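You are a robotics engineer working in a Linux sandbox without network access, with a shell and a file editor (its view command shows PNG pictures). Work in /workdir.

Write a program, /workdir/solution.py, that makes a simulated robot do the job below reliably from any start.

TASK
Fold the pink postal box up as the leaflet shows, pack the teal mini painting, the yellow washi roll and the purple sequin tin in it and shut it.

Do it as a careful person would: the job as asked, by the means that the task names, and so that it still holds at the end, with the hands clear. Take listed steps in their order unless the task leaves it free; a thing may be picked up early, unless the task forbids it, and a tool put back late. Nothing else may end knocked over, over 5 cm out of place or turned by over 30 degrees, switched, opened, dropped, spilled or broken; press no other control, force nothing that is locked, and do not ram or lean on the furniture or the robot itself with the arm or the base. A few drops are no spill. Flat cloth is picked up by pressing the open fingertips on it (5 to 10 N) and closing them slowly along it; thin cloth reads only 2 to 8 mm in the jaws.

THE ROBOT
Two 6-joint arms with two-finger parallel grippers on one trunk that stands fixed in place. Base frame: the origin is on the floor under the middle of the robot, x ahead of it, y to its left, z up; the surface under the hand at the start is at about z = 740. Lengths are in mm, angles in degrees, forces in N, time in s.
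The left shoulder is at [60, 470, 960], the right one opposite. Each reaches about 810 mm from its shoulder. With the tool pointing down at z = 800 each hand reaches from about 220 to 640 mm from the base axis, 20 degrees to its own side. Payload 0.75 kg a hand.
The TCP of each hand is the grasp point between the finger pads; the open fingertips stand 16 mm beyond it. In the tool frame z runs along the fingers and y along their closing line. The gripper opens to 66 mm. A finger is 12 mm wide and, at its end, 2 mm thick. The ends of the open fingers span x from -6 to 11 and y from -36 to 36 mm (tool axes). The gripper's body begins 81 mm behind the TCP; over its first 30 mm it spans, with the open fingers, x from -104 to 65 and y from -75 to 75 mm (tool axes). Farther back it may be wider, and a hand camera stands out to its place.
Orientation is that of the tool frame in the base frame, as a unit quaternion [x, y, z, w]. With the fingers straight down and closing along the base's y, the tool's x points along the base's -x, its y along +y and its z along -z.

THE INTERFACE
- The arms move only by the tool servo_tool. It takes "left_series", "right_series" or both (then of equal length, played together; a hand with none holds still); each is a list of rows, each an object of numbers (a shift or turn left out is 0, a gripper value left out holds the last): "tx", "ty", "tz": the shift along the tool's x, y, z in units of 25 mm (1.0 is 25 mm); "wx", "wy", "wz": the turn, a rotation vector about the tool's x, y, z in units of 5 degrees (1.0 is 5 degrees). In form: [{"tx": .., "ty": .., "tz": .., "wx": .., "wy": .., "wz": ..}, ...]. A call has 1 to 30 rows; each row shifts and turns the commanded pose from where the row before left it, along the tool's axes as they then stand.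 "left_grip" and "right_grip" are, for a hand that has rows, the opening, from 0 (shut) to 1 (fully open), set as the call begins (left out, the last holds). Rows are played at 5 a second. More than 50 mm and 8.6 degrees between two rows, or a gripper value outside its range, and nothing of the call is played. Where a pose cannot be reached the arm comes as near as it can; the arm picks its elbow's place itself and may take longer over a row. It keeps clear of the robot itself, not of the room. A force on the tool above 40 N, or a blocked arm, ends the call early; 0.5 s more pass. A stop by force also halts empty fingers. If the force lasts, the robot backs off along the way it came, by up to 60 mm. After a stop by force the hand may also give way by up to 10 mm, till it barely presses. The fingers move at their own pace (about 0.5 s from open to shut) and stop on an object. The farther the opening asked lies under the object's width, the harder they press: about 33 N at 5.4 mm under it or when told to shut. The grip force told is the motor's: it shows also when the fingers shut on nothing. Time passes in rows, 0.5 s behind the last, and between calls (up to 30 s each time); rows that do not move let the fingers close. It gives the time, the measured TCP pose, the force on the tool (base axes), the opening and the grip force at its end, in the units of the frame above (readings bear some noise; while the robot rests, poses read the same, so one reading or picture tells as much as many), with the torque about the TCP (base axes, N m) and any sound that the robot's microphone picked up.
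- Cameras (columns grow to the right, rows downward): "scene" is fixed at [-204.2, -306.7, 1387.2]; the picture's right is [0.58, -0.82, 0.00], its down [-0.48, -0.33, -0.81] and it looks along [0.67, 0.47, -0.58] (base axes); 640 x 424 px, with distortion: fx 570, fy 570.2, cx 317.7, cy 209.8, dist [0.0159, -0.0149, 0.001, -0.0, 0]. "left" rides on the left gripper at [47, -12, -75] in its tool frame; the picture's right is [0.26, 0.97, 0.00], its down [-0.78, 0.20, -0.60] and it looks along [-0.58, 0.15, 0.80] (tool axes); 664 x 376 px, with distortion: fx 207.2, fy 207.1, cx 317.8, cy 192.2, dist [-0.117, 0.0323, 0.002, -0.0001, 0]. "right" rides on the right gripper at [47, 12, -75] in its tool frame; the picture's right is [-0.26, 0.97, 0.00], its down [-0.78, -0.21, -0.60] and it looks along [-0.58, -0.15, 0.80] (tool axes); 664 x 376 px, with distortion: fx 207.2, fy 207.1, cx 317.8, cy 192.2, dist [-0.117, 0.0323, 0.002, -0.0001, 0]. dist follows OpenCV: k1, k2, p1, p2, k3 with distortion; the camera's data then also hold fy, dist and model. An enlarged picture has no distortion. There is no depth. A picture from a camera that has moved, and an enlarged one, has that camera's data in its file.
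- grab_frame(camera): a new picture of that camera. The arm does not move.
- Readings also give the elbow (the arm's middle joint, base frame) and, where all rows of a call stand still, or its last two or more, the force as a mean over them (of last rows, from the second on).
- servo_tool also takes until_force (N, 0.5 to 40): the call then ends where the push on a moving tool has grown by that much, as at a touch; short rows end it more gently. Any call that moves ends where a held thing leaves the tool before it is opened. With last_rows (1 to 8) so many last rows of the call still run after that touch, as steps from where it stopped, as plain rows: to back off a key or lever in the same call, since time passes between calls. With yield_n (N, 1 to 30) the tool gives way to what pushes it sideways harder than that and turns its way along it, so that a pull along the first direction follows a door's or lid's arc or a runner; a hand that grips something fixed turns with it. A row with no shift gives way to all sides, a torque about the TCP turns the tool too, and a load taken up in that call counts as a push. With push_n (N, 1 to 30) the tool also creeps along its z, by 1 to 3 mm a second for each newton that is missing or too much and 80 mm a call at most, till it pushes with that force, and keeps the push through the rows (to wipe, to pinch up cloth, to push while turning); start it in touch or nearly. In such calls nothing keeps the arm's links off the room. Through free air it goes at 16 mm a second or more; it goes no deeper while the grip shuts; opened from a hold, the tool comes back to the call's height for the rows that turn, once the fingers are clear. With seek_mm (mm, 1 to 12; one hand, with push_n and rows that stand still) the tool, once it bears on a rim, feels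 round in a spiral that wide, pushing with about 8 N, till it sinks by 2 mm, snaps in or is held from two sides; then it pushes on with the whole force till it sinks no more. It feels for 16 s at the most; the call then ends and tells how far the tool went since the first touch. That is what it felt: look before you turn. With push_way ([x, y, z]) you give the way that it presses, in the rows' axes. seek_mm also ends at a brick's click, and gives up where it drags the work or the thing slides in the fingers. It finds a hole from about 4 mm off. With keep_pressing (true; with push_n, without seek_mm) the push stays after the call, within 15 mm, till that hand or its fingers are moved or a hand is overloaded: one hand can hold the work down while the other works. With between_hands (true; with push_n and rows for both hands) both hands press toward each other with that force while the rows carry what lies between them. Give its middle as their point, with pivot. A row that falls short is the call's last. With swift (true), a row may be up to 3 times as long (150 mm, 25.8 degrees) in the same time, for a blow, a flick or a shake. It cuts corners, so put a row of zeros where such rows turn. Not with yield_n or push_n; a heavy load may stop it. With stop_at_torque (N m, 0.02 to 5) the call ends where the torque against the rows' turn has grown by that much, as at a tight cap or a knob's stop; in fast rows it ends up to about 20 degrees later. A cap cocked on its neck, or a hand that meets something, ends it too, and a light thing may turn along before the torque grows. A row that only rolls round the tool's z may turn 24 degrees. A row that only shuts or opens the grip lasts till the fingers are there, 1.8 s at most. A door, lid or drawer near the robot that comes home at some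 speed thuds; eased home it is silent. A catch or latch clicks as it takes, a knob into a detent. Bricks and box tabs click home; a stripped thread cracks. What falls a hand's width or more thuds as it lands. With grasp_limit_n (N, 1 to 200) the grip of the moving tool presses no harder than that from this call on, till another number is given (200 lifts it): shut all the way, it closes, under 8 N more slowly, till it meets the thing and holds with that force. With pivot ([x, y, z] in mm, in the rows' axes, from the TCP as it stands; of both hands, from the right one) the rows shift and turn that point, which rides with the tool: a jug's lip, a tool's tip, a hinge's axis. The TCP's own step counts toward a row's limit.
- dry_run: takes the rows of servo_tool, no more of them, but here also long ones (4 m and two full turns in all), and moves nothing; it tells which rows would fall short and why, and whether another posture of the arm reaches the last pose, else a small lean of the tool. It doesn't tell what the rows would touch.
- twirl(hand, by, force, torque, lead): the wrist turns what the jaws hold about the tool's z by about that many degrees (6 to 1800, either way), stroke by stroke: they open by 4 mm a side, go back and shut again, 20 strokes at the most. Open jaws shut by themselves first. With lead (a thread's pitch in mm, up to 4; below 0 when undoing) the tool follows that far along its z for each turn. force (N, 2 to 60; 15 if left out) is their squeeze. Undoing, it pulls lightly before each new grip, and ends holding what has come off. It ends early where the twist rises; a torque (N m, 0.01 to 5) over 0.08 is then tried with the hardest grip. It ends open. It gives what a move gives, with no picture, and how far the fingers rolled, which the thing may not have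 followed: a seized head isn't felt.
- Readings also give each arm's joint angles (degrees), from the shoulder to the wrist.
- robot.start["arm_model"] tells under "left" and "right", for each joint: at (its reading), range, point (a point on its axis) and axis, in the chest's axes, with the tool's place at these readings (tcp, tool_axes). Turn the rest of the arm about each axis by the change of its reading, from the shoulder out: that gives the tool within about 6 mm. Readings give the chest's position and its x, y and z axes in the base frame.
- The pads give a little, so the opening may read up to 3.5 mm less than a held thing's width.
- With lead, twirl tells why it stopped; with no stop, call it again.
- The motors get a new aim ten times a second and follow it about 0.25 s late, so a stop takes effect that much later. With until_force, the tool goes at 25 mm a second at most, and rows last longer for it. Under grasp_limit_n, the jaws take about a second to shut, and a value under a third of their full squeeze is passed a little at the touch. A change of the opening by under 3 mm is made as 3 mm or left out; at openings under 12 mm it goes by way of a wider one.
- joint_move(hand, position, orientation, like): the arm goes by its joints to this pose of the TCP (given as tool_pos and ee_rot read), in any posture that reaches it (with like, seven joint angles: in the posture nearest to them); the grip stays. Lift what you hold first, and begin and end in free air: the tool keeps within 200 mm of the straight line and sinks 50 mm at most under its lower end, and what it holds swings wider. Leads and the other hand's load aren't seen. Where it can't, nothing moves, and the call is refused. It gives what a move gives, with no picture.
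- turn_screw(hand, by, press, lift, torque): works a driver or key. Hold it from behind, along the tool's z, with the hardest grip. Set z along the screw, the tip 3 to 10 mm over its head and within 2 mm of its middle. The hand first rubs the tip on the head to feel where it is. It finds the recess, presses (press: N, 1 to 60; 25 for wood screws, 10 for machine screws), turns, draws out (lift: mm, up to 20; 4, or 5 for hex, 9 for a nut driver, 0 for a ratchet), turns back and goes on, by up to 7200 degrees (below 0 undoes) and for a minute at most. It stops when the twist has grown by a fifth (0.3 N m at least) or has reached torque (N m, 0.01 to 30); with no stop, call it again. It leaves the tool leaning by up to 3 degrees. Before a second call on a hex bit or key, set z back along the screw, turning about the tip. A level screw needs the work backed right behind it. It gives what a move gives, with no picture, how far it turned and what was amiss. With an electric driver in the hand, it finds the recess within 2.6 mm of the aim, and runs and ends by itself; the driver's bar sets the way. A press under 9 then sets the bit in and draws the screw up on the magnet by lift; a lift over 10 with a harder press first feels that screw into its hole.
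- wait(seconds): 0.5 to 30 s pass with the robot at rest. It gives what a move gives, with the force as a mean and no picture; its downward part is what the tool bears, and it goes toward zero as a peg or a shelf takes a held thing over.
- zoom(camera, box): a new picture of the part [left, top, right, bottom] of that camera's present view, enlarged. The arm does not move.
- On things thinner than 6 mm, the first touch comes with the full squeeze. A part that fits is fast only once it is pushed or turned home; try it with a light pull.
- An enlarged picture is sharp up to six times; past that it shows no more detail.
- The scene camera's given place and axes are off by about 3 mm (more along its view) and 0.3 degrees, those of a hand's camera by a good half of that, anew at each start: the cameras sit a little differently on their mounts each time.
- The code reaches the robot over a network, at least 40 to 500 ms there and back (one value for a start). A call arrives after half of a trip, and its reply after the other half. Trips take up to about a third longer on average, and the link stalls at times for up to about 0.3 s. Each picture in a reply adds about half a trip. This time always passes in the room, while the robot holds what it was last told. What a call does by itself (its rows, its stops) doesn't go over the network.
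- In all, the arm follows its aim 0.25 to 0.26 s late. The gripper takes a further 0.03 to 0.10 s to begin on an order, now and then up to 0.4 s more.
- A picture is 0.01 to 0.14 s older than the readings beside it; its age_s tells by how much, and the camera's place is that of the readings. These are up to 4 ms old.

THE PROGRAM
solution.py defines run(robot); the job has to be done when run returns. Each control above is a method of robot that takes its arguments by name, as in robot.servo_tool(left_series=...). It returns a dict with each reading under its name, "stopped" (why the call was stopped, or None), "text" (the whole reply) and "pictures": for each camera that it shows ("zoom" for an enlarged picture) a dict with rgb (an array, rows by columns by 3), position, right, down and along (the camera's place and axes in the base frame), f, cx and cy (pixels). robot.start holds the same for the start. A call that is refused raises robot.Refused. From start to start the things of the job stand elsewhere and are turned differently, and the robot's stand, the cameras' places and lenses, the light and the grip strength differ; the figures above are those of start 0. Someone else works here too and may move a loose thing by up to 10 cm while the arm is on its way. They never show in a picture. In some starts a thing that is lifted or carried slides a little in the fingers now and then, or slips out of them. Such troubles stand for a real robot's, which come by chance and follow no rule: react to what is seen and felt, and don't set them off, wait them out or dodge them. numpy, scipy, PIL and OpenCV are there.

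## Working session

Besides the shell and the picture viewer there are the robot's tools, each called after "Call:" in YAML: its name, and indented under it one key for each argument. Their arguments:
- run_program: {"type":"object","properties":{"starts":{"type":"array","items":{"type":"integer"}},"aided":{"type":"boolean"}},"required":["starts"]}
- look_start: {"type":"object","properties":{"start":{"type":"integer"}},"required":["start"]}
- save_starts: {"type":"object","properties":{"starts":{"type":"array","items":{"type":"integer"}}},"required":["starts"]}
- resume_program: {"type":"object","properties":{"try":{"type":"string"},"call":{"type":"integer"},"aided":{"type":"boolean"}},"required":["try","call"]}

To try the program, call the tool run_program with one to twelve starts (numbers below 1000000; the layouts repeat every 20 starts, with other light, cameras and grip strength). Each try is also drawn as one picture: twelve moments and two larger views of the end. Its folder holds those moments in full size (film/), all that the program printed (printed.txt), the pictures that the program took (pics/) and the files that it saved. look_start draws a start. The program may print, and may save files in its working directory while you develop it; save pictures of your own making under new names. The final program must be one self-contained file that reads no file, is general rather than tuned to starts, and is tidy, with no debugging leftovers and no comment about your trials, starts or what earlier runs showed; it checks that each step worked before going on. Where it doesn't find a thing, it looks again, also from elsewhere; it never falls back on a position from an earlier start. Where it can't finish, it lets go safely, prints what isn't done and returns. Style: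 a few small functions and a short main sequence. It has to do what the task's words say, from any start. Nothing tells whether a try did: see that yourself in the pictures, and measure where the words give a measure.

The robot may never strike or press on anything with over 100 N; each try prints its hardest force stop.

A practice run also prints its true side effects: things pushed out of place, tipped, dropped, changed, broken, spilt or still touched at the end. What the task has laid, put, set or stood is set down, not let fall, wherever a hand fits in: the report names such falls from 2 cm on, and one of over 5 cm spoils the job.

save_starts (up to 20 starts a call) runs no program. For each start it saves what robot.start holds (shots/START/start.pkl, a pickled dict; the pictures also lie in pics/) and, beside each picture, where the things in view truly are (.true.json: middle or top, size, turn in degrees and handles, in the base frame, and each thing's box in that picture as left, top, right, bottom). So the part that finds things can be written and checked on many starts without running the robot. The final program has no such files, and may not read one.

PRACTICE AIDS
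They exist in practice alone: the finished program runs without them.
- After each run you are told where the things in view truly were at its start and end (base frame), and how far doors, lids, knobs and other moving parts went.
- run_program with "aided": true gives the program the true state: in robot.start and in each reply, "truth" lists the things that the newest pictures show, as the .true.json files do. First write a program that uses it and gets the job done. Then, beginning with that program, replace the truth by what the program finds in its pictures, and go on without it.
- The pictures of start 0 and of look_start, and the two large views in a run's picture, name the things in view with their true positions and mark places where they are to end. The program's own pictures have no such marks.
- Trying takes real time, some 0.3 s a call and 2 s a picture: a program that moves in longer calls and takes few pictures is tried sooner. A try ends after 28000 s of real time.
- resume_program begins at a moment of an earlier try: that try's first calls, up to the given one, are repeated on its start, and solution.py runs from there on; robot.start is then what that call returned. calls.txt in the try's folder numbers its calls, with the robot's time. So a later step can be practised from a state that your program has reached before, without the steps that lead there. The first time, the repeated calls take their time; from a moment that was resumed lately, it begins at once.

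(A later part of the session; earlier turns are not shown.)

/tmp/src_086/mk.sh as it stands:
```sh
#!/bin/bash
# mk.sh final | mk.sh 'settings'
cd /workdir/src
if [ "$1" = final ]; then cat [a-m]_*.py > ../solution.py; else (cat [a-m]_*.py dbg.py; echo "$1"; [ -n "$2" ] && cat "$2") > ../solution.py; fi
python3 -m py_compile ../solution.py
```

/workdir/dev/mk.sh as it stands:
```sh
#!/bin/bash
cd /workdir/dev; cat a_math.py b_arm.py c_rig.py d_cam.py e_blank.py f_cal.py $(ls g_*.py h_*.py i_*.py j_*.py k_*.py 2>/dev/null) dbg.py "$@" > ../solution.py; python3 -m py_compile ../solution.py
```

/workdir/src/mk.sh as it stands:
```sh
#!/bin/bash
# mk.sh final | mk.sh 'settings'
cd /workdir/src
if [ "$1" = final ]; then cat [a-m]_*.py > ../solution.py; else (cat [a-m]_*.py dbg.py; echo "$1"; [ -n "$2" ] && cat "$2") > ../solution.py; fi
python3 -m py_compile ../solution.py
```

```bash
cd /workdir/src && cat h_tray.py i_lid.py j_pack.py
```

```text
# ---------------------------------------------------------------- the tray

def check_fold(rig, name, least):
    if rig.box.angles[name] < least:
        raise Failed("the %s does not stay up" % name)


def take(rig, hand, pose, height, what, thickness=CARD, width=OPEN):
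    """Comes along a panel to a pose and pinches it there."""
    rig.travel(hand, drawn_back(pose, 50), height, width=width, grasp_limit_n=FIRM)
    rig.move(hand, pose)
    rig.grip(hand, 0)
    rig.check_width(hand, thickness / 4, thickness + 4, what)


def release(rig, hand, width=16):
    rig.grip(hand, width)
    rig.move(hand, drawn_back(rig.pose(hand), 55))


def hold_down(rig, pose, press, width=OPEN):
    """Sets the right fingertips down and leaves them pressing."""
    rig.travel("right", raised(pose, 8), 860, width=width)
    rig.follow("right", [raised(pose, 3), pose, pose], press=[0, press / 2, press])


def side_pose(box, side, along, out, up, rock, finger=0):
    """The left hand across a side's crease, rocked outward, with a point of its jaws out from the crease and up."""
    s = SIGN[side]
    return box.pose((s * (71.5 + out), along, up), closing(X, s * rock), (0, s * finger, 0))


def lift_side(rig, side):
    """Clamps a flat side between a fingertip at its edge and one at its crease, and rocks it off the board."""
    arm, box, s = rig.arms["left"], rig.box, SIGN[side]

    def pose(*place):
        return side_pose(box, side, 78, *place)

    def fingertip(outer):
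        tip, R = rig.pose("left")
        x, _, z = box.local(tip + s * outer * arm.width / 2 * R[:, 1])
        return s * x - 71.5, z

    rig.travel("left", pose(72, 8, -6, 33), 840, width=OPEN)
    rig.follow("left", [pose(72, up, -6, 33) for up in (5, 2, 0, -1)], press=[0, 0, 0, 1])
    board = fingertip(1)[1]
    rig.follow("left", [pose(out, board, -6, 33) for out in np.linspace(71, 62, 7)], press=2, way=-Z - 2 * s * X)
    out, card = fingertip(-1)[0] - 0.3, board + CARD
    rig.follow("left", [pose(out, card + up, rock, -33) for rock, up in ((-4.5, 2.2), (-3, 0.5), (-2, 0), (-2, 0))],
               press=[2, 2, 5, 9])
    out = fingertip(-1)[0]
    rig.follow("left", [pose(out, card, -2, -32.5)] * 3, width=0, grasp_limit_n=7, press=9)
    rocks = glide(-2, 10, count=7) + glide(10, 55, count=16)
    with contextlib.suppress(Failed):
        rig.follow("left", [pose(out, card + 2 * sin(rock), rock, -arm.width / 2) for rock in rocks],
                   press=np.interp(rocks, (20, 38), (9, 3)))
        rig.grip("left", 0, grasp_limit_n=20)
    rig.follow("left", [pose(out, card + 2, rock, -33) for rock in (55, 55, 50, 45, 40)], width=OPEN, grasp_limit_n=FIRM)
    rig.follow("left", [pose(out - inward, card + up, 38, -33) for inward, up in ((0, 4), (1, 7), (2, 10), (6, 16), (13, 24), (21, 35))])
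    rig.box = box.folded({side + " side": 24})


def pull_side_up(rig, side):
    """Clamps a lifted side by its edge and draws that up; returns how far from its crease it is then pinched."""
    first = rig.box.angles[side + " side"]
    depth = min(70 * sin(first) - 4.5, 24)

    def clamped(gap):
        out, up = 70 * unit((gap, depth))
        return side_pose(rig.box, side, 20, out, CARD / 2 + up - depth, 0, gap / 2)

    over = side_pose(rig.box, side, 20, 70 * cos(first) + 6, 70 * sin(first) + 2.5 - depth, 0, 33)
    rig.travel("left", over, 840, width=OPEN)
    rig.follow("left", [raised(over, -1)] * 4, width=0, grasp_limit_n=15)
    gap = depth * cos(first) / sin(first)
    rig.follow("left", [clamped(rest) for rest in glide(gap, gap * 0.45, count=24)], slips=2)
    rig.follow("left", [clamped(rest) for rest in glide(gap * 0.45, 0, count=12)], width=0, grasp_limit_n=FIRM, slips=2)
    rig.check_width("left", 0.8, 6, "the %s side" % side)
    return 70 - depth


def raise_side(rig, side):
    """Pinches a lifted side, slides the box by it to where both hands reach well, and bends it over."""
    def held(angle):
        return side_pose(rig.box, side, 20, radius * cos(angle), CARD / 2 + radius * sin(angle), angle - 90)

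    radius, (x, y) = pull_side_up(rig, side), rig.home.spot[:2]
    lifted = raised(held(90), 4)
    rig.box = rig.box.moved(np.clip(400, x - 38, max(x, 392)), np.clip(y, 240, 270))
    rig.move("left", lifted, raised(held(90), 4), step=10)
    rig.follow("left", [raised(held(angle), 2) for angle in glide(90, 135, 78, count=10)])
    rig.follow("left", [drawn_back(held(78), back) for back in (0, 0, 15, 35, 55)], width=30)
    rig.box = rig.box.folded({side + " side": 66})


def start_side(rig, side):
    name = side + " side"
    look_over(rig, name)
    for _ in range(3):
        if rig.box.angles[name] < 15:
            lift_side(rig, side)
            look_over(rig, name)
    check_fold(rig, name, 15)
    if rig.box.angles[name] < 55:
        raise_side(rig, side)


def hold_front(rig):
    poses = [rig.box.pose((0, -190, CARD), closing(X, 0, tilt)) for tilt in (29, 34, 38)]
    pose = next((p for p in poses if rig.arms["right"].margin([p]) > 12), poses[-1])
    if np.linalg.norm(rig.pose("right")[0] - pose[0]) > 15:
        hold_down(rig, pose, 11)


def crease_side(rig, side):
    """Pushes a half raised side far over with the shut fingers, so that it springs back to upright."""
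    name, s = side + " side", SIGN[side]
    ears = {side + " front ear": -12, side + " back ear": -12}

    def push(angle):
        return rig.box.folded({name: angle}).pose((s * 129.5, -20, 0), closing(X, -s * 10), name=name)

    look_over(rig, name)
    over = 154 + 3 * s
    for _ in range(3):
        first = rig.box.angles[name] - 18
        hold_front(rig)
        rig.travel("left", push(first), 855, width=0)
        rig.follow("left", [push(angle) for angle in glide(first, over - 9, count=16) + glide(over - 9, over, count=4)])
        rig.wait(22)
        rig.follow("left", [push(angle) for angle in glide(over, 68, count=14)])
        rig.box = rig.box.folded({name: 89, **ears})
        look_over(rig, name, *ears)
        if rig.box.angles[name] > 86.5:
            return
        over = min(162, over + (89 - rig.box.angles[name]))
    check_fold(rig, name, 83)


def fold_ear(rig, side, end):
    """Pinches an ear from above and turns it far in, so that it springs back to square."""
    name, s = "%s %s ear" % (side, end), SIGN[side]
    over, seconds = (158, 2) if end == "front" else (160, 15)

    def held(angle, face, wall=90):
        return rig.box.folded({side + " side": wall, name: angle}).pinch(name, (121 * s, 108 * SIGN[end]), -s * X, face)

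    look_over(rig, name)
    hold_front(rig)
    first, rest = rig.box.angles[name], 0.6 * over - 6
    angles = glide(first, over, count=20)
    face = max((1, -1), key=lambda face: rig.arms["left"].margin([held(angle, face) for angle in angles]))
    rig.travel("left", (held(first, face, rig.box.angles[side + " side"])[0], held(first, face)[1]), 855, width=36)
    rig.follow("left", [held(first, face)] * 3, width=0, grasp_limit_n=FIRM)
    rig.check_width("left", 0.8, 6, "the " + name)
    rig.follow("left", [held(angle, face) for angle in angles])
    rig.wait(seconds)
    rig.check_width("left", 0.8, 6, "the " + name)
    rig.follow("left", [held(angle, face) for angle in glide(over, rest, count=9)])
    rig.follow("left", [raised(held(rest, face), up) for up in (0, 0, 15, 35, 55)], width=24)
    rig.box = rig.box.folded({name: rest})
    look_over(rig, name)
    check_fold(rig, name, 60)


# ----------------------------------------------------------- the front wall

FRONT = ("front", "top", "inner")


def side_grip(box, wall=89):
    return box.folded({"far side": wall}).pinch("far side", (123, 28), (-cos(32), -sin(32), 0))


def take_far_side(rig):
    take(rig, "left", side_grip(rig.box, rig.box.angles["far side"]), 855, "the far side", width=32)


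def release_far_side(rig):
    rig.follow("left", [raised(side_grip(rig.box), 2)])
    rig.grip("left", 20)
    rig.move("left", raised(side_grip(rig.box), 12), raised(drawn_back(side_grip(rig.box), 45), 12), step=12)


def slide_box(rig, *spots):
    """Takes the box by its far side and slides it through these places."""
    take_far_side(rig)
    rig.move("left", *(side_grip(rig.box.moved(*spot)) for spot in spots), step=12)
    rig.box = rig.box.moved(*spots[-1])
    rig.check_width("left", 0.8, 6, "the far side")
    release_far_side(rig)


def under_front(box, wall, reach=55):
    """The right hand with its lower fingertip on the outer face of the inner wall, this far from its crease."""
    curl = min(wall / 5, 12)
    return box.folded({"front": wall, "top": curl, "inner": curl}).pose(
        (15, -143.5 - reach, 0), Rz(-wall / 5) @ closing(Y, 55 + wall / 5), (0, -22, 0), "inner")


def lift_front(rig):
    """The left hand tips the box up, so that the right one gets a finger under the front wall and swings it upright."""
    take_far_side(rig)
    rig.travel("right", raised(under_front(rig.box, 0, 110), 60), 830, width=44)
    rig.move("left", raised(side_grip(rig.box), 55))
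    rig.move("right", *(raised(under_front(rig.box, 0, reach), 22) for reach in (100, 55)))
    steps = [(s, rig.box.shifted(s * min(0, 235 - rig.box.spot[1]) * Y)) for s in np.linspace(0, 1, 11)]
    rig.play({"left": [raised(side_grip(box), 55 * (1 - s)) for s, box in steps],
              "right": [raised(under_front(box, 45 * s), 28 * (1 - s)) for s, box in steps]})
    rig.box = steps[-1][1].folded({"front": 48})
    rig.follow("left", [side_grip(rig.box)] * 2, press=6)
    rig.follow("right", [under_front(rig.box, wall) for wall in glide(45, 88, count=10)])
    rig.wait(3)
    rig.follow("right", [under_front(rig.box, *key) for key in glide((88, 55), (40, 55), (35, 115), count=6)])
    release_far_side(rig)
    rig.park("right")


def raise_front(rig):
    rig.park("right")
    look_over(rig, *FRONT)
    if rig.box.angles["front"] < 30:
        lift_front(rig)
        look_over(rig, *FRONT)
    check_fold(rig, "front", 30)


def curl_pose(box, wall, top, inner, reach, lean, width=OPEN):
    """The right hand with its leading fingertip on the outer face of the inner wall, this far from its crease."""
    return box.folded({"front": wall, "top": top, "inner": inner}).pose(
        (10, -143.5 - reach, 0), closing(Y, lean, -22 * (1 - lean / 48)), (0, width / 2, 0), "inner")


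def room_for(box, middles):
    """How far the nearest thing is from the box's footprint."""
    gaps = [np.inf]
    for name, middle in middles.items():
        x, y, _ = box.local(middle)
        gaps += [np.hypot(max(abs(x) - half, 0), max(front - y, 0)) - max(THINGS[name]) * 0.6
                 for half, front in ((76, -80), (130, 140))]
    return min(gaps)


def way_to_roll(rig):
    """A way for the box past the things to a place where the right hand reaches the front wall well."""
    middles, here = spot_things(rig, THINGS), rig.box.spot[:2]
    for x, y in sorted(grid(range(330, 431, 5), range(50, 151, 5)), key=lambda spot: np.hypot(spot[0] - 395, spot[1] - 65)):
        corner = x, max(y, here[1] - 20)
        boxes = [rig.box.moved(*spot) for spot in np.linspace(corner, (x, y), 12)]
        if (min(room_for(box, middles) for box in boxes) > 8
                and rig.arms["right"].margin([curl_pose(boxes[-1], 90, 90, 90, -20, 0, 0)]) > 10):
            return corner, (x, y)
    raise Failed("there is no room to roll the front wall in")


def bring_forward(rig):
    look_over(rig, *FRONT)
    slide_box(rig, *way_to_roll(rig))


def curl_front(rig):
    """Pushes the raised front wall upright and its inner half over and down, between the right hand's jaws.

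    The fingertip presses close to the two creases, so that the outer one is bent fully before the inner one gives.
    """
    def jaws(curl):
        return min(OPEN, 7 + 94 * cos(curl) + 3 * sin(curl))

    def closing_in(curl):
        wall = 87 + (curl - 52) * 3 / 38
        return curl_pose(box, wall, curl, curl, 47, 180 - wall - curl, jaws(curl))

    box = rig.box
    wall, curl = box.angles["front"] - 10, np.clip((box.angles["top"] + box.angles["inner"]) / 2, 0, 52)
    first, least = (wall, curl, curl, 59 - curl / 4, 50 - curl / 6), max(curl, 10)
    keys = (first, (86, least, least, 57, 48), (88, max(least, 50), least, 18, 44), (89, 108 - least, least + 14, 18, 36),
            (88, 57, 57, 47, 36))
    rig.travel("right", drawn_back(curl_pose(box, *first), 60), width=OPEN, grasp_limit_n=FIRM)
    rig.move("right", curl_pose(box, *first), step=12)
    rig.follow("right", [curl_pose(box, *key) for key in glide(*keys, count=10)], slips=3)
    for first, last in ((57, 60), (60, 68), (68, 76), (76, 83), (83, 90)):
        rig.follow("right", [closing_in(curl) for curl in glide(first, last, count=3)], width=max(jaws(last), 20), slips=4)


def press_front(rig, y):
    """Presses on the doubled wall's top, harder and harder, till both tabs have clicked."""
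    top = rig.box.pose((5, y, 73), closing(Y, 0, -22))
    rig.move("right", raised(top, 25), raised(top, 4), step=7, width=0)
    with contextlib.suppress(Failed):
        for force in range(10, 31, 4):
            if rig.heard.count("click") < 2:
                rig.follow("right", [top] * 3, press=[force - 4, force - 2, force])
    rig.move("right", raised(top, 40))


def latch_front(rig):
    """Squeezes the doubled wall, so that its tabs ride to their slots, and pushes it down till they click."""
    def low(reach):
        return curl_pose(rig.box, 90, 90, 90, reach, 0, 10)

    rig.heard = ""
    rig.follow("right", [low(reach) for reach in (47, 47, 53, 59, 61)], width=32, slips=3)
    rig.follow("right", [low(reach) for reach in (58, 56, 54, 53, 52, 52)], width=0, slips=3)
    if rig.arms["right"].width > 10:
        rig.follow("right", [low(reach) for reach in glide(52, 46)], slips=3)
    rig.check_width("right", 5, 13, "the doubled front wall")
    y = rig.box.local(rig.pose("right")[0])[1] + 1
    for squeeze in (9, 14):
        if rig.heard.count("click") < 2:
            rig.follow("right", [low(reach) for reach in (52, 52, 48, 44, 40, 38, 38)], width=13, slips=3)
            rig.follow("right", [low(reach) for reach in [42] * 6 + glide(42, 62, count=12)], width=0, grasp_limit_n=squeeze,
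                       press=np.clip(np.arange(-5, 13) * 2, 0, squeeze + 3), slips=3)
    rig.follow("right", [low(62)] * 3, width=13, grasp_limit_n=FIRM, press=5, slips=3)
    rig.follow("right", [low(62)] * 2, width=24, slips=3)
    rig.move("right", drawn_back(low(58), 95))
    if rig.heard.count("click") < 2:
        press_front(rig, y)


def roll_front(rig):
    look_over(rig, *FRONT)
    if rig.box.angles["front"] < 82 or "click" not in rig.heard:
        take_far_side(rig)
        rig.follow("left", [side_grip(rig.box)] * 2, press=6)
        rig.box = rig.box.shifted(rig.pose("left")[0] - side_grip(rig.box)[0])
        if rig.box.angles["front"] < 82:
            curl_front(rig)
        else:
            rig.travel("right", curl_pose(rig.box, 90, 90, 90, 47, 0, 10), width=36)
        latch_front(rig)
        release_far_side(rig)
        rig.park("right")
        rig.box = rig.box.folded({"front": 90, "top": 80, "inner": 99, "near side": 89, "far side": 89,
                                  "near front ear": 90, "far front ear": 90})
        look_over(rig, "front")
    check_fold(rig, "front", 82)
    if "click" not in rig.heard:
        raise Failed("the front wall's tabs did not click")


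# ----------------------------------------------------------------- the lid

def front_grip(box):
    return box.pinch("front", (0, -98, 5), (sin(19), cos(19), 0))


def wing_grip(box, side, slant):
    s = SIGN[side]
    return box.pinch(side + " wing", (113 * s, 218), (-s * sin(slant), -cos(slant), 0), s)


def flap_grip(box):
    return box.pinch("flap", (0, 302), (-sin(12), -cos(12), 0), -1)


def take_front(rig, x, *loose):
    """The right hand takes the front wall and turns the box till its lid points at x, where the left one has room."""
    if np.linalg.norm(rig.pose("right")[0] - front_grip(rig.box)[0]) > 20:
        look_over(rig, *loose)
        take(rig, "right", front_grip(rig.box), 840, "the front wall", 10, 36)
    wall = rig.box.at((0, -63, 0))
    yaw = np.clip((wall[0] - x) / 7.5, -10, 10)
    rig.box = Box((*(wall + Rz(yaw) @ V(0, 63, 0))[:2], yaw), rig.box.angles)
    rig.move("right", front_grip(rig.box), swing=1.5)
    look_over(rig, *loose)


def bend(rig, grips, angles, step):
    """Folds the box to these angles with the hands that hold it."""
    states = rig.box.toward(angles, step)
    rig.play({hand: [grip(box) for box in states] for hand, grip in grips.items()})
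    rig.box = states[-1]


def tuck_ears(rig):
    """Nudges both back ears inward, so that the back wall does not catch on them."""
    def behind(y, z=46):
        return rig.box.pose((0, y, z), closing(X, 0, -28), (-6, 0, 0))

    rig.travel("left", behind(95, 70), 900, width=50)
    rig.move("left", behind(85), behind(55), behind(80), behind(100, 90), step=8)


def fold_back(rig):
    """The right hand tips the tray, so that the left one can take the lid by a wing and bring the back wall up."""
    def wing(box):
        return wing_grip(box, "near", 4)

    take_front(rig, 410, "back")
    if rig.box.angles["back"] < 20:
        tuck_ears(rig)
        rig.travel("left", rig.box.pose((0, 190, 160), closing(X)))
        bend(rig, {"right": front_grip}, {"floor": 30}, 4)
        look(rig, "floor")
    take(rig, "left", wing(rig.box), 980, "the near wing")
    bend(rig, {"right": front_grip, "left": wing}, {"floor": 0, "back": 88, "lid": 4}, 4)
    rig.wait(5)
    bend(rig, {"left": wing}, {"back": 40, "lid": 0}, 4)
    release(rig, "left")
    look_over(rig, "back", "lid")
    check_fold(rig, "back", 20)


def fold_wing(rig, side):
    """Rolls a wing far over the lid, so that it springs back to square."""
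    def wing(box):
        return wing_grip(box, side, 20)

    name = side + " wing"
    take_front(rig, 410 if side == "near" else min(390, rig.home.spot[0] + 15), "back", "lid", name)
    for over, seconds in ((158, 10), (162, 20), (165, 30)):
        take(rig, "left", wing(rig.box), 980, "the " + name)
        bend(rig, {"left": wing}, {"back": 32, "lid": 0}, 4)
        bend(rig, {"left": wing}, {name: over}, 7)
        rig.wait(seconds)
        bend(rig, {"left": wing}, {name: 92}, 8)
        release(rig, "left")
        look_over(rig, "back", "lid", "flap", name)
        if rig.box.angles[name] > 86:
            return
    raise Failed("the %s does not stay up" % name)


def fold_flap(rig):
    take_front(rig, 390, "back", "lid", "flap")
    take(rig, "left", flap_grip(rig.box), 960, "the flap")
    for back, lid, flap in ((15, 10, 60), (3, 6, 137), (15, 10, 75), (22, 2, 70)):
        bend(rig, {"left": flap_grip}, {"back": back, "lid": lid, "flap": flap}, 4)
    release(rig, "left")
    release(rig, "right", 30)
    rig.park("right")
    look_over(rig, "back", "lid", "flap")
    check_fold(rig, "flap", 35)


def bring_back(rig):
    """Slides the box back to the left, where it is packed and shut."""
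    look_over(rig, "back")
    slide_box(rig, (np.clip(rig.home.spot[0], 360, 400), min(rig.home.spot[1] + 100, 220)))


def front_stop(box, y=-61, z=73):
    return box.pose((0, y, z), closing(-X, 0, -66), (9, 0, 0))


def push_lid(rig, width, *keys, count=6):
    rig.follow("left", [lid_push(rig.box, width, *key) for key in glide(*keys, count=count)], width=width, slips=3)


def lid_push(box, width, back, lid, along, lean, gap=0):
    """The left hand's rear fingertip on the outer face of the lid, this far from its crease."""
    return box.folded({"back": back, "lid": lid}).pose((0, 137.2 + along, -gap), closing(Y, -lean, -12),
                                                       (0, width / 2, 0), "lid")


def raise_lid(rig):
    """Gets under the lid, pushes the back wall upright, and strokes up the lid, which keeps that wall up."""
    back, lid = rig.box.angles["back"], rig.box.angles["lid"]
    behind, low = (back, lid, 137, 55, 16), np.interp(lid, (10, 25), (42, 28))
    upright = 91, max(lid, 4), low, 68, 0
    rig.travel("left", lid_push(rig.box, 0, *behind), 960, width=0)
    push_lid(rig, 0, behind, (back, lid, 110, 55, 14), (max(back, 35), max(lid, 5), low + 28, 60, 5),
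             (max(back, 76), max(lid, 6), low, 68, 0), upright, count=7)
    rig.wait(5)
    push_lid(rig, 0, upright, (91, max(lid, 16), 52, 60, 0), (91, max(lid, 32), 68, 50, 0), (91, 44, 85, 45, 0), count=5)


def tuck_flap(rig):
    """The rear finger lowers the lid while the front one draws the flap in behind the front wall."""
    push_lid(rig, OPEN, (91, 44, 85, 45), (91, 44, 88, 45), (90, 48, 93, 8))
    push_lid(rig, 60, (90, 48, 93, 8), (89, 51, 85, 0), count=4)
    push_lid(rig, 52, (89, 51, 85, 0), (88, 54, 64, 0), (89, 62, 63, -3), (89, 71, 70, 0))
    if rig.pose("left")[0][2] > lid_push(rig.box, 52, 89, 71, 70, 0)[0][2] + 9:
        raise Failed("the flap did not go in")


def shut_lid(rig):
    """The left hand swings the lid over and tucks the flap in, while the right one holds the front wall down."""
    look_over(rig, "back", "lid", "flap")
    hold_down(rig, front_stop(rig.box), 12, 60)
    if rig.box.angles["back"] + rig.box.angles["lid"] < 40:
        tuck_ears(rig)
    raise_lid(rig)
    tuck_flap(rig)
    rig.move("right", front_stop(rig.box, -66, 80), front_stop(rig.box, -150, 100))
    push_lid(rig, OPEN, (89, 71, 70, 0), (90, 72, 70, 30), (90, 92, 85, 30), count=8)
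    rig.box = rig.box.folded({"back": 89, "lid": 91, "flap": 89})
    rig.park("right")
    look_over(rig, "lid")
    if rig.box.angles["back"] + rig.box.angles["lid"] < 174:
        raise Failed("the lid is not down")


# ----------------------------------------------------------------- packing

# Where each thing is set down in the box, and the way that the jaws close there.
BERTHS = {"teal mini painting": (-22, 4, Y), "yellow washi roll": (-10, 29, X), "purple sequin tin": (38, 3, Y)}


def hand_room(rig, pose, others=()):
    """How far the open hand stays from the board, the leaflet behind it, the robot's deck, the tray and other things."""
    balls = hand_balls(pose, OPEN)
    centres, radii = balls[:, :3], balls[:, 3]
    x, _, z = rig.home.local(centres).T
    beside_tray = np.maximum(np.abs(rig.box.local(centres) - (0, 0, 37)) - (74, 68, 37), 0)
    gaps = [np.where(radii > 30, z, np.inf), (205 + 0.66 * z - x) * 0.83,
            np.maximum(centres[:, 0] - 185, centres[:, 2] - 835), np.linalg.norm(beside_tray, axis=1)]
    gaps += [np.linalg.norm(centres - middle, axis=1) - max(THINGS[name]) * 0.55 for name, middle in others]
    return np.min(gaps - radii)


def nearer_hand(middle):
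    reach = {hand: np.linalg.norm((middle - SHOULDER[hand])[:2]) for hand in SHOULDER}
    return "left" if reach["left"] < max(560, reach["right"]) else "right"


def heading_to(hand, point):
    return np.degrees(np.arctan2(*(point[:2] - SHOULDER[hand][:2])[::-1]))


def measure_thing(rig, hand, name, middle):
    """A thing's middle and yaw, from a view by the hand that will take it."""
    outward = heading_to(hand, middle)
    for tilt, swerve in sorted(grid(range(-24, 37, 12), range(-120, 121, 20)), key=lambda option: np.abs(option).sum()):
        pose = drawn_back((middle, pointing(outward, tilt, outward + swerve)), 110)
        if rig.arms[hand].margin([pose]) > 12 and hand_room(rig, pose) > 12:
            rig.travel(hand, pose, 920, width=OPEN)
            return fit_thing(rig.view(hand), name, middle)
    raise Failed("the %s is out of reach" % name)


def tip_height(R):
    """How far above a thing's base the fingertips take it, so that their corners stay off the board."""
    return max(4, 1 - 11 * R[2, 0], 1 + 6 * R[2, 0])


def best_grasp(rig, hand, name, place, others):
    """The most upright grasp of a thing that the hand reaches and has room for."""
    outward, best = heading_to(hand, place), (-np.inf, None)
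    spins = range(0, 360, 15) if is_round(name) else (place[3] - 90, place[3] + 90)
    for tilt, spin in grid(range(-32, 53, 4), spins):
        R = pointing(outward, tilt, spin)
        pose = V(*place[:2] + 4 * R[:2, 2], place[2] - THING_HEIGHT / 2 + tip_height(R)), R
        margin, room = rig.arms[hand].margin([pose, raised(pose, 50)]), hand_room(rig, pose, others)
        if margin > 8 and room > -5:
            best = max(best, (min(margin, 30) / 5 + min(room, 15) - abs(tilt) - 100 * abs(R[2, 1]), pose), key=lambda b: b[0])
    if best[1] is None:
        raise Failed("the %s cannot be grasped where it lies" % name)
    return best[1]


def aim_at(rig, hand, name, middle, others):
    """Hovers over a thing till two views in a row agree on where it lies; returns the grasp."""
    place = measure_thing(rig, hand, name, middle)
    for _ in range(3):
        grasp = best_grasp(rig, hand, name, place, others)
        rig.travel(hand, drawn_back(grasp, 60), 830)
        before, place = place, fit_thing(rig.view(hand), name, V(*place[:2], middle[2]))
        shift, spin = place[:3] - before[:3], 0 if is_round(name) else (place[3] - before[3] + 90) % 180 - 90
        if np.linalg.norm(shift) < 12 and abs(spin) < 10:
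            return grasp[0] + shift, Rz(spin) @ grasp[1]
    raise Failed("the %s does not lie still" % name)


def set_down(rig, hand, name, goal):
    width = THINGS[name][0]
    rig.move(hand, raised(goal, 12))
    rig.check_width(hand, width - 10, width + 5, "the " + name)
    rig.follow(hand, [raised(goal, 7), raised(goal, 3), goal, goal], press=[0, 0, 1, 3])
    rig.grip(hand, width + 6, grasp_limit_n=FIRM)
    rig.move(hand, raised(goal, 24), step=8)


def carry(rig, hand, name, grasp, goal, height):
    """Picks a thing up and sets it down with the hand at goal, or where it was if that fails."""
    width = THINGS[name][0]
    rig.move(hand, drawn_back(grasp, 25), grasp, step=10)
    rig.grip(hand, 0, grasp_limit_n=15)
    rig.check_width(hand, width - 10, width + 5, "the " + name)
    try:
        rig.travel(hand, (V(*goal[0][:2], height), goal[1]), height)
        held = drawn_back(rig.pose(hand), 4)[0]
        with contextlib.suppress(Failed):
            slid = (fit_thing(rig.view(hand), name, held)[:3] - held) @ goal[1][:, 0]
            goal = goal[0] - np.clip(slid, -12, 12) * goal[1][:, 0] * V(1, 1, 0), goal[1]
        set_down(rig, hand, name, goal)
    except Failed:
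        if rig.reply[hand + "_grip_force"] > 5 and rig.arms[hand].width > width - 10:
            rig.travel(hand, raised(grasp, 20), height)
            set_down(rig, hand, name, grasp)
        raise


def handover_pose(rig, hand, grasp, others):
    """Where a hand can set a thing down, tilted as it took it, for the left hand to take it upright."""
    def merit(pose):
        return min(rig.arms[hand].margin([pose, raised(pose, 50)]), hand_room(rig, pose, others),
                   rig.arms["left"].margin([raised((pose[0], closing(X)), 50)]),
                   *(np.linalg.norm(pose[0] - middle) - 70 for _, middle in others))

    xs, z = range(max(280, int(rig.home.spot[0]) - 135), 470, 20), BOARD_Z + tip_height(grasp[1])
    pose = max(((V(x, y, z), Rz(spin) @ grasp[1]) for x, y, spin in grid(xs, range(-20, 81, 20), range(-30, 91, 30))), key=merit)
    if merit(pose) < 0:
        raise Failed("there is no room to pass a thing on")
    return pose


def berth_pose(rig, name):
    x, y, way = BERTHS[name]
    return rig.box.pose((x, y, CARD + 4), closing(way))


def is_packed(rig, name):
    """Looks into the tray from above."""
    rig.travel("left", rig.box.pose((-65, 0, 150), closing(Y)), 900, width=OPEN)
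    middle = spot_thing(rig, [rig.view("left")], name)
    return middle is not None and np.all(np.abs(rig.box.local(middle)[:2]) < (65, 58))


def push_aside(rig, name):
    """Pushes a thing that has just been set down toward the front wall, to make room."""
    x, y, way = BERTHS[name]
    edge = THINGS[name][0] / 2 + 6
    rig.grip("left", 0)
    keys = (y + edge + 5, 30, 14), (y + edge + 5, 9, 14), (edge - 23, 9, 4), (edge - 17, 30, 4)
    rig.move("left", *(rig.box.pose((x, *point), closing(way, lean)) for *point, lean in keys), step=6)


def pack(rig, name):
    """Puts a thing into the box; one that the left hand cannot take upright is first brought nearer."""
    look_over(rig, "back")
    for passed_on in range(3):
        middles = spot_things(rig, [other for other in THINGS if other not in rig.packed])
        middle, others = middles.pop(name), list(middles.items())
        if np.all(np.abs(rig.box.local(middle)[:2]) < (65, 58)):
            break
        hand = "left" if passed_on else nearer_hand(middle)
        grasp = aim_at(rig, hand, name, middle, others)
        if hand == "left" and grasp[1][2, 2] < -0.995:
            carry(rig, hand, name, grasp, berth_pose(rig, name), BOARD_Z + 92)
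            if name == "teal mini painting":
                push_aside(rig, name)
            break
        carry(rig, hand, name, grasp, handover_pose(rig, hand, grasp, others), BOARD_Z + 36)
        rig.park(hand, 830)
    if not is_packed(rig, name):
        raise Failed("the %s is not in the box" % name)
    rig.packed.add(name)
```

```bash
cd /workdir/src && sed -i 's/(90, 92, 85, 30), count=8/(90, 91.3, 85, 30), count=8/' i_lid.py && ./mk.sh final && wc ../solution.py && grep -n "truth\|pickle\|open(" ../solution.py
```

```text
 1565  9375 73530 ../solution.py
```

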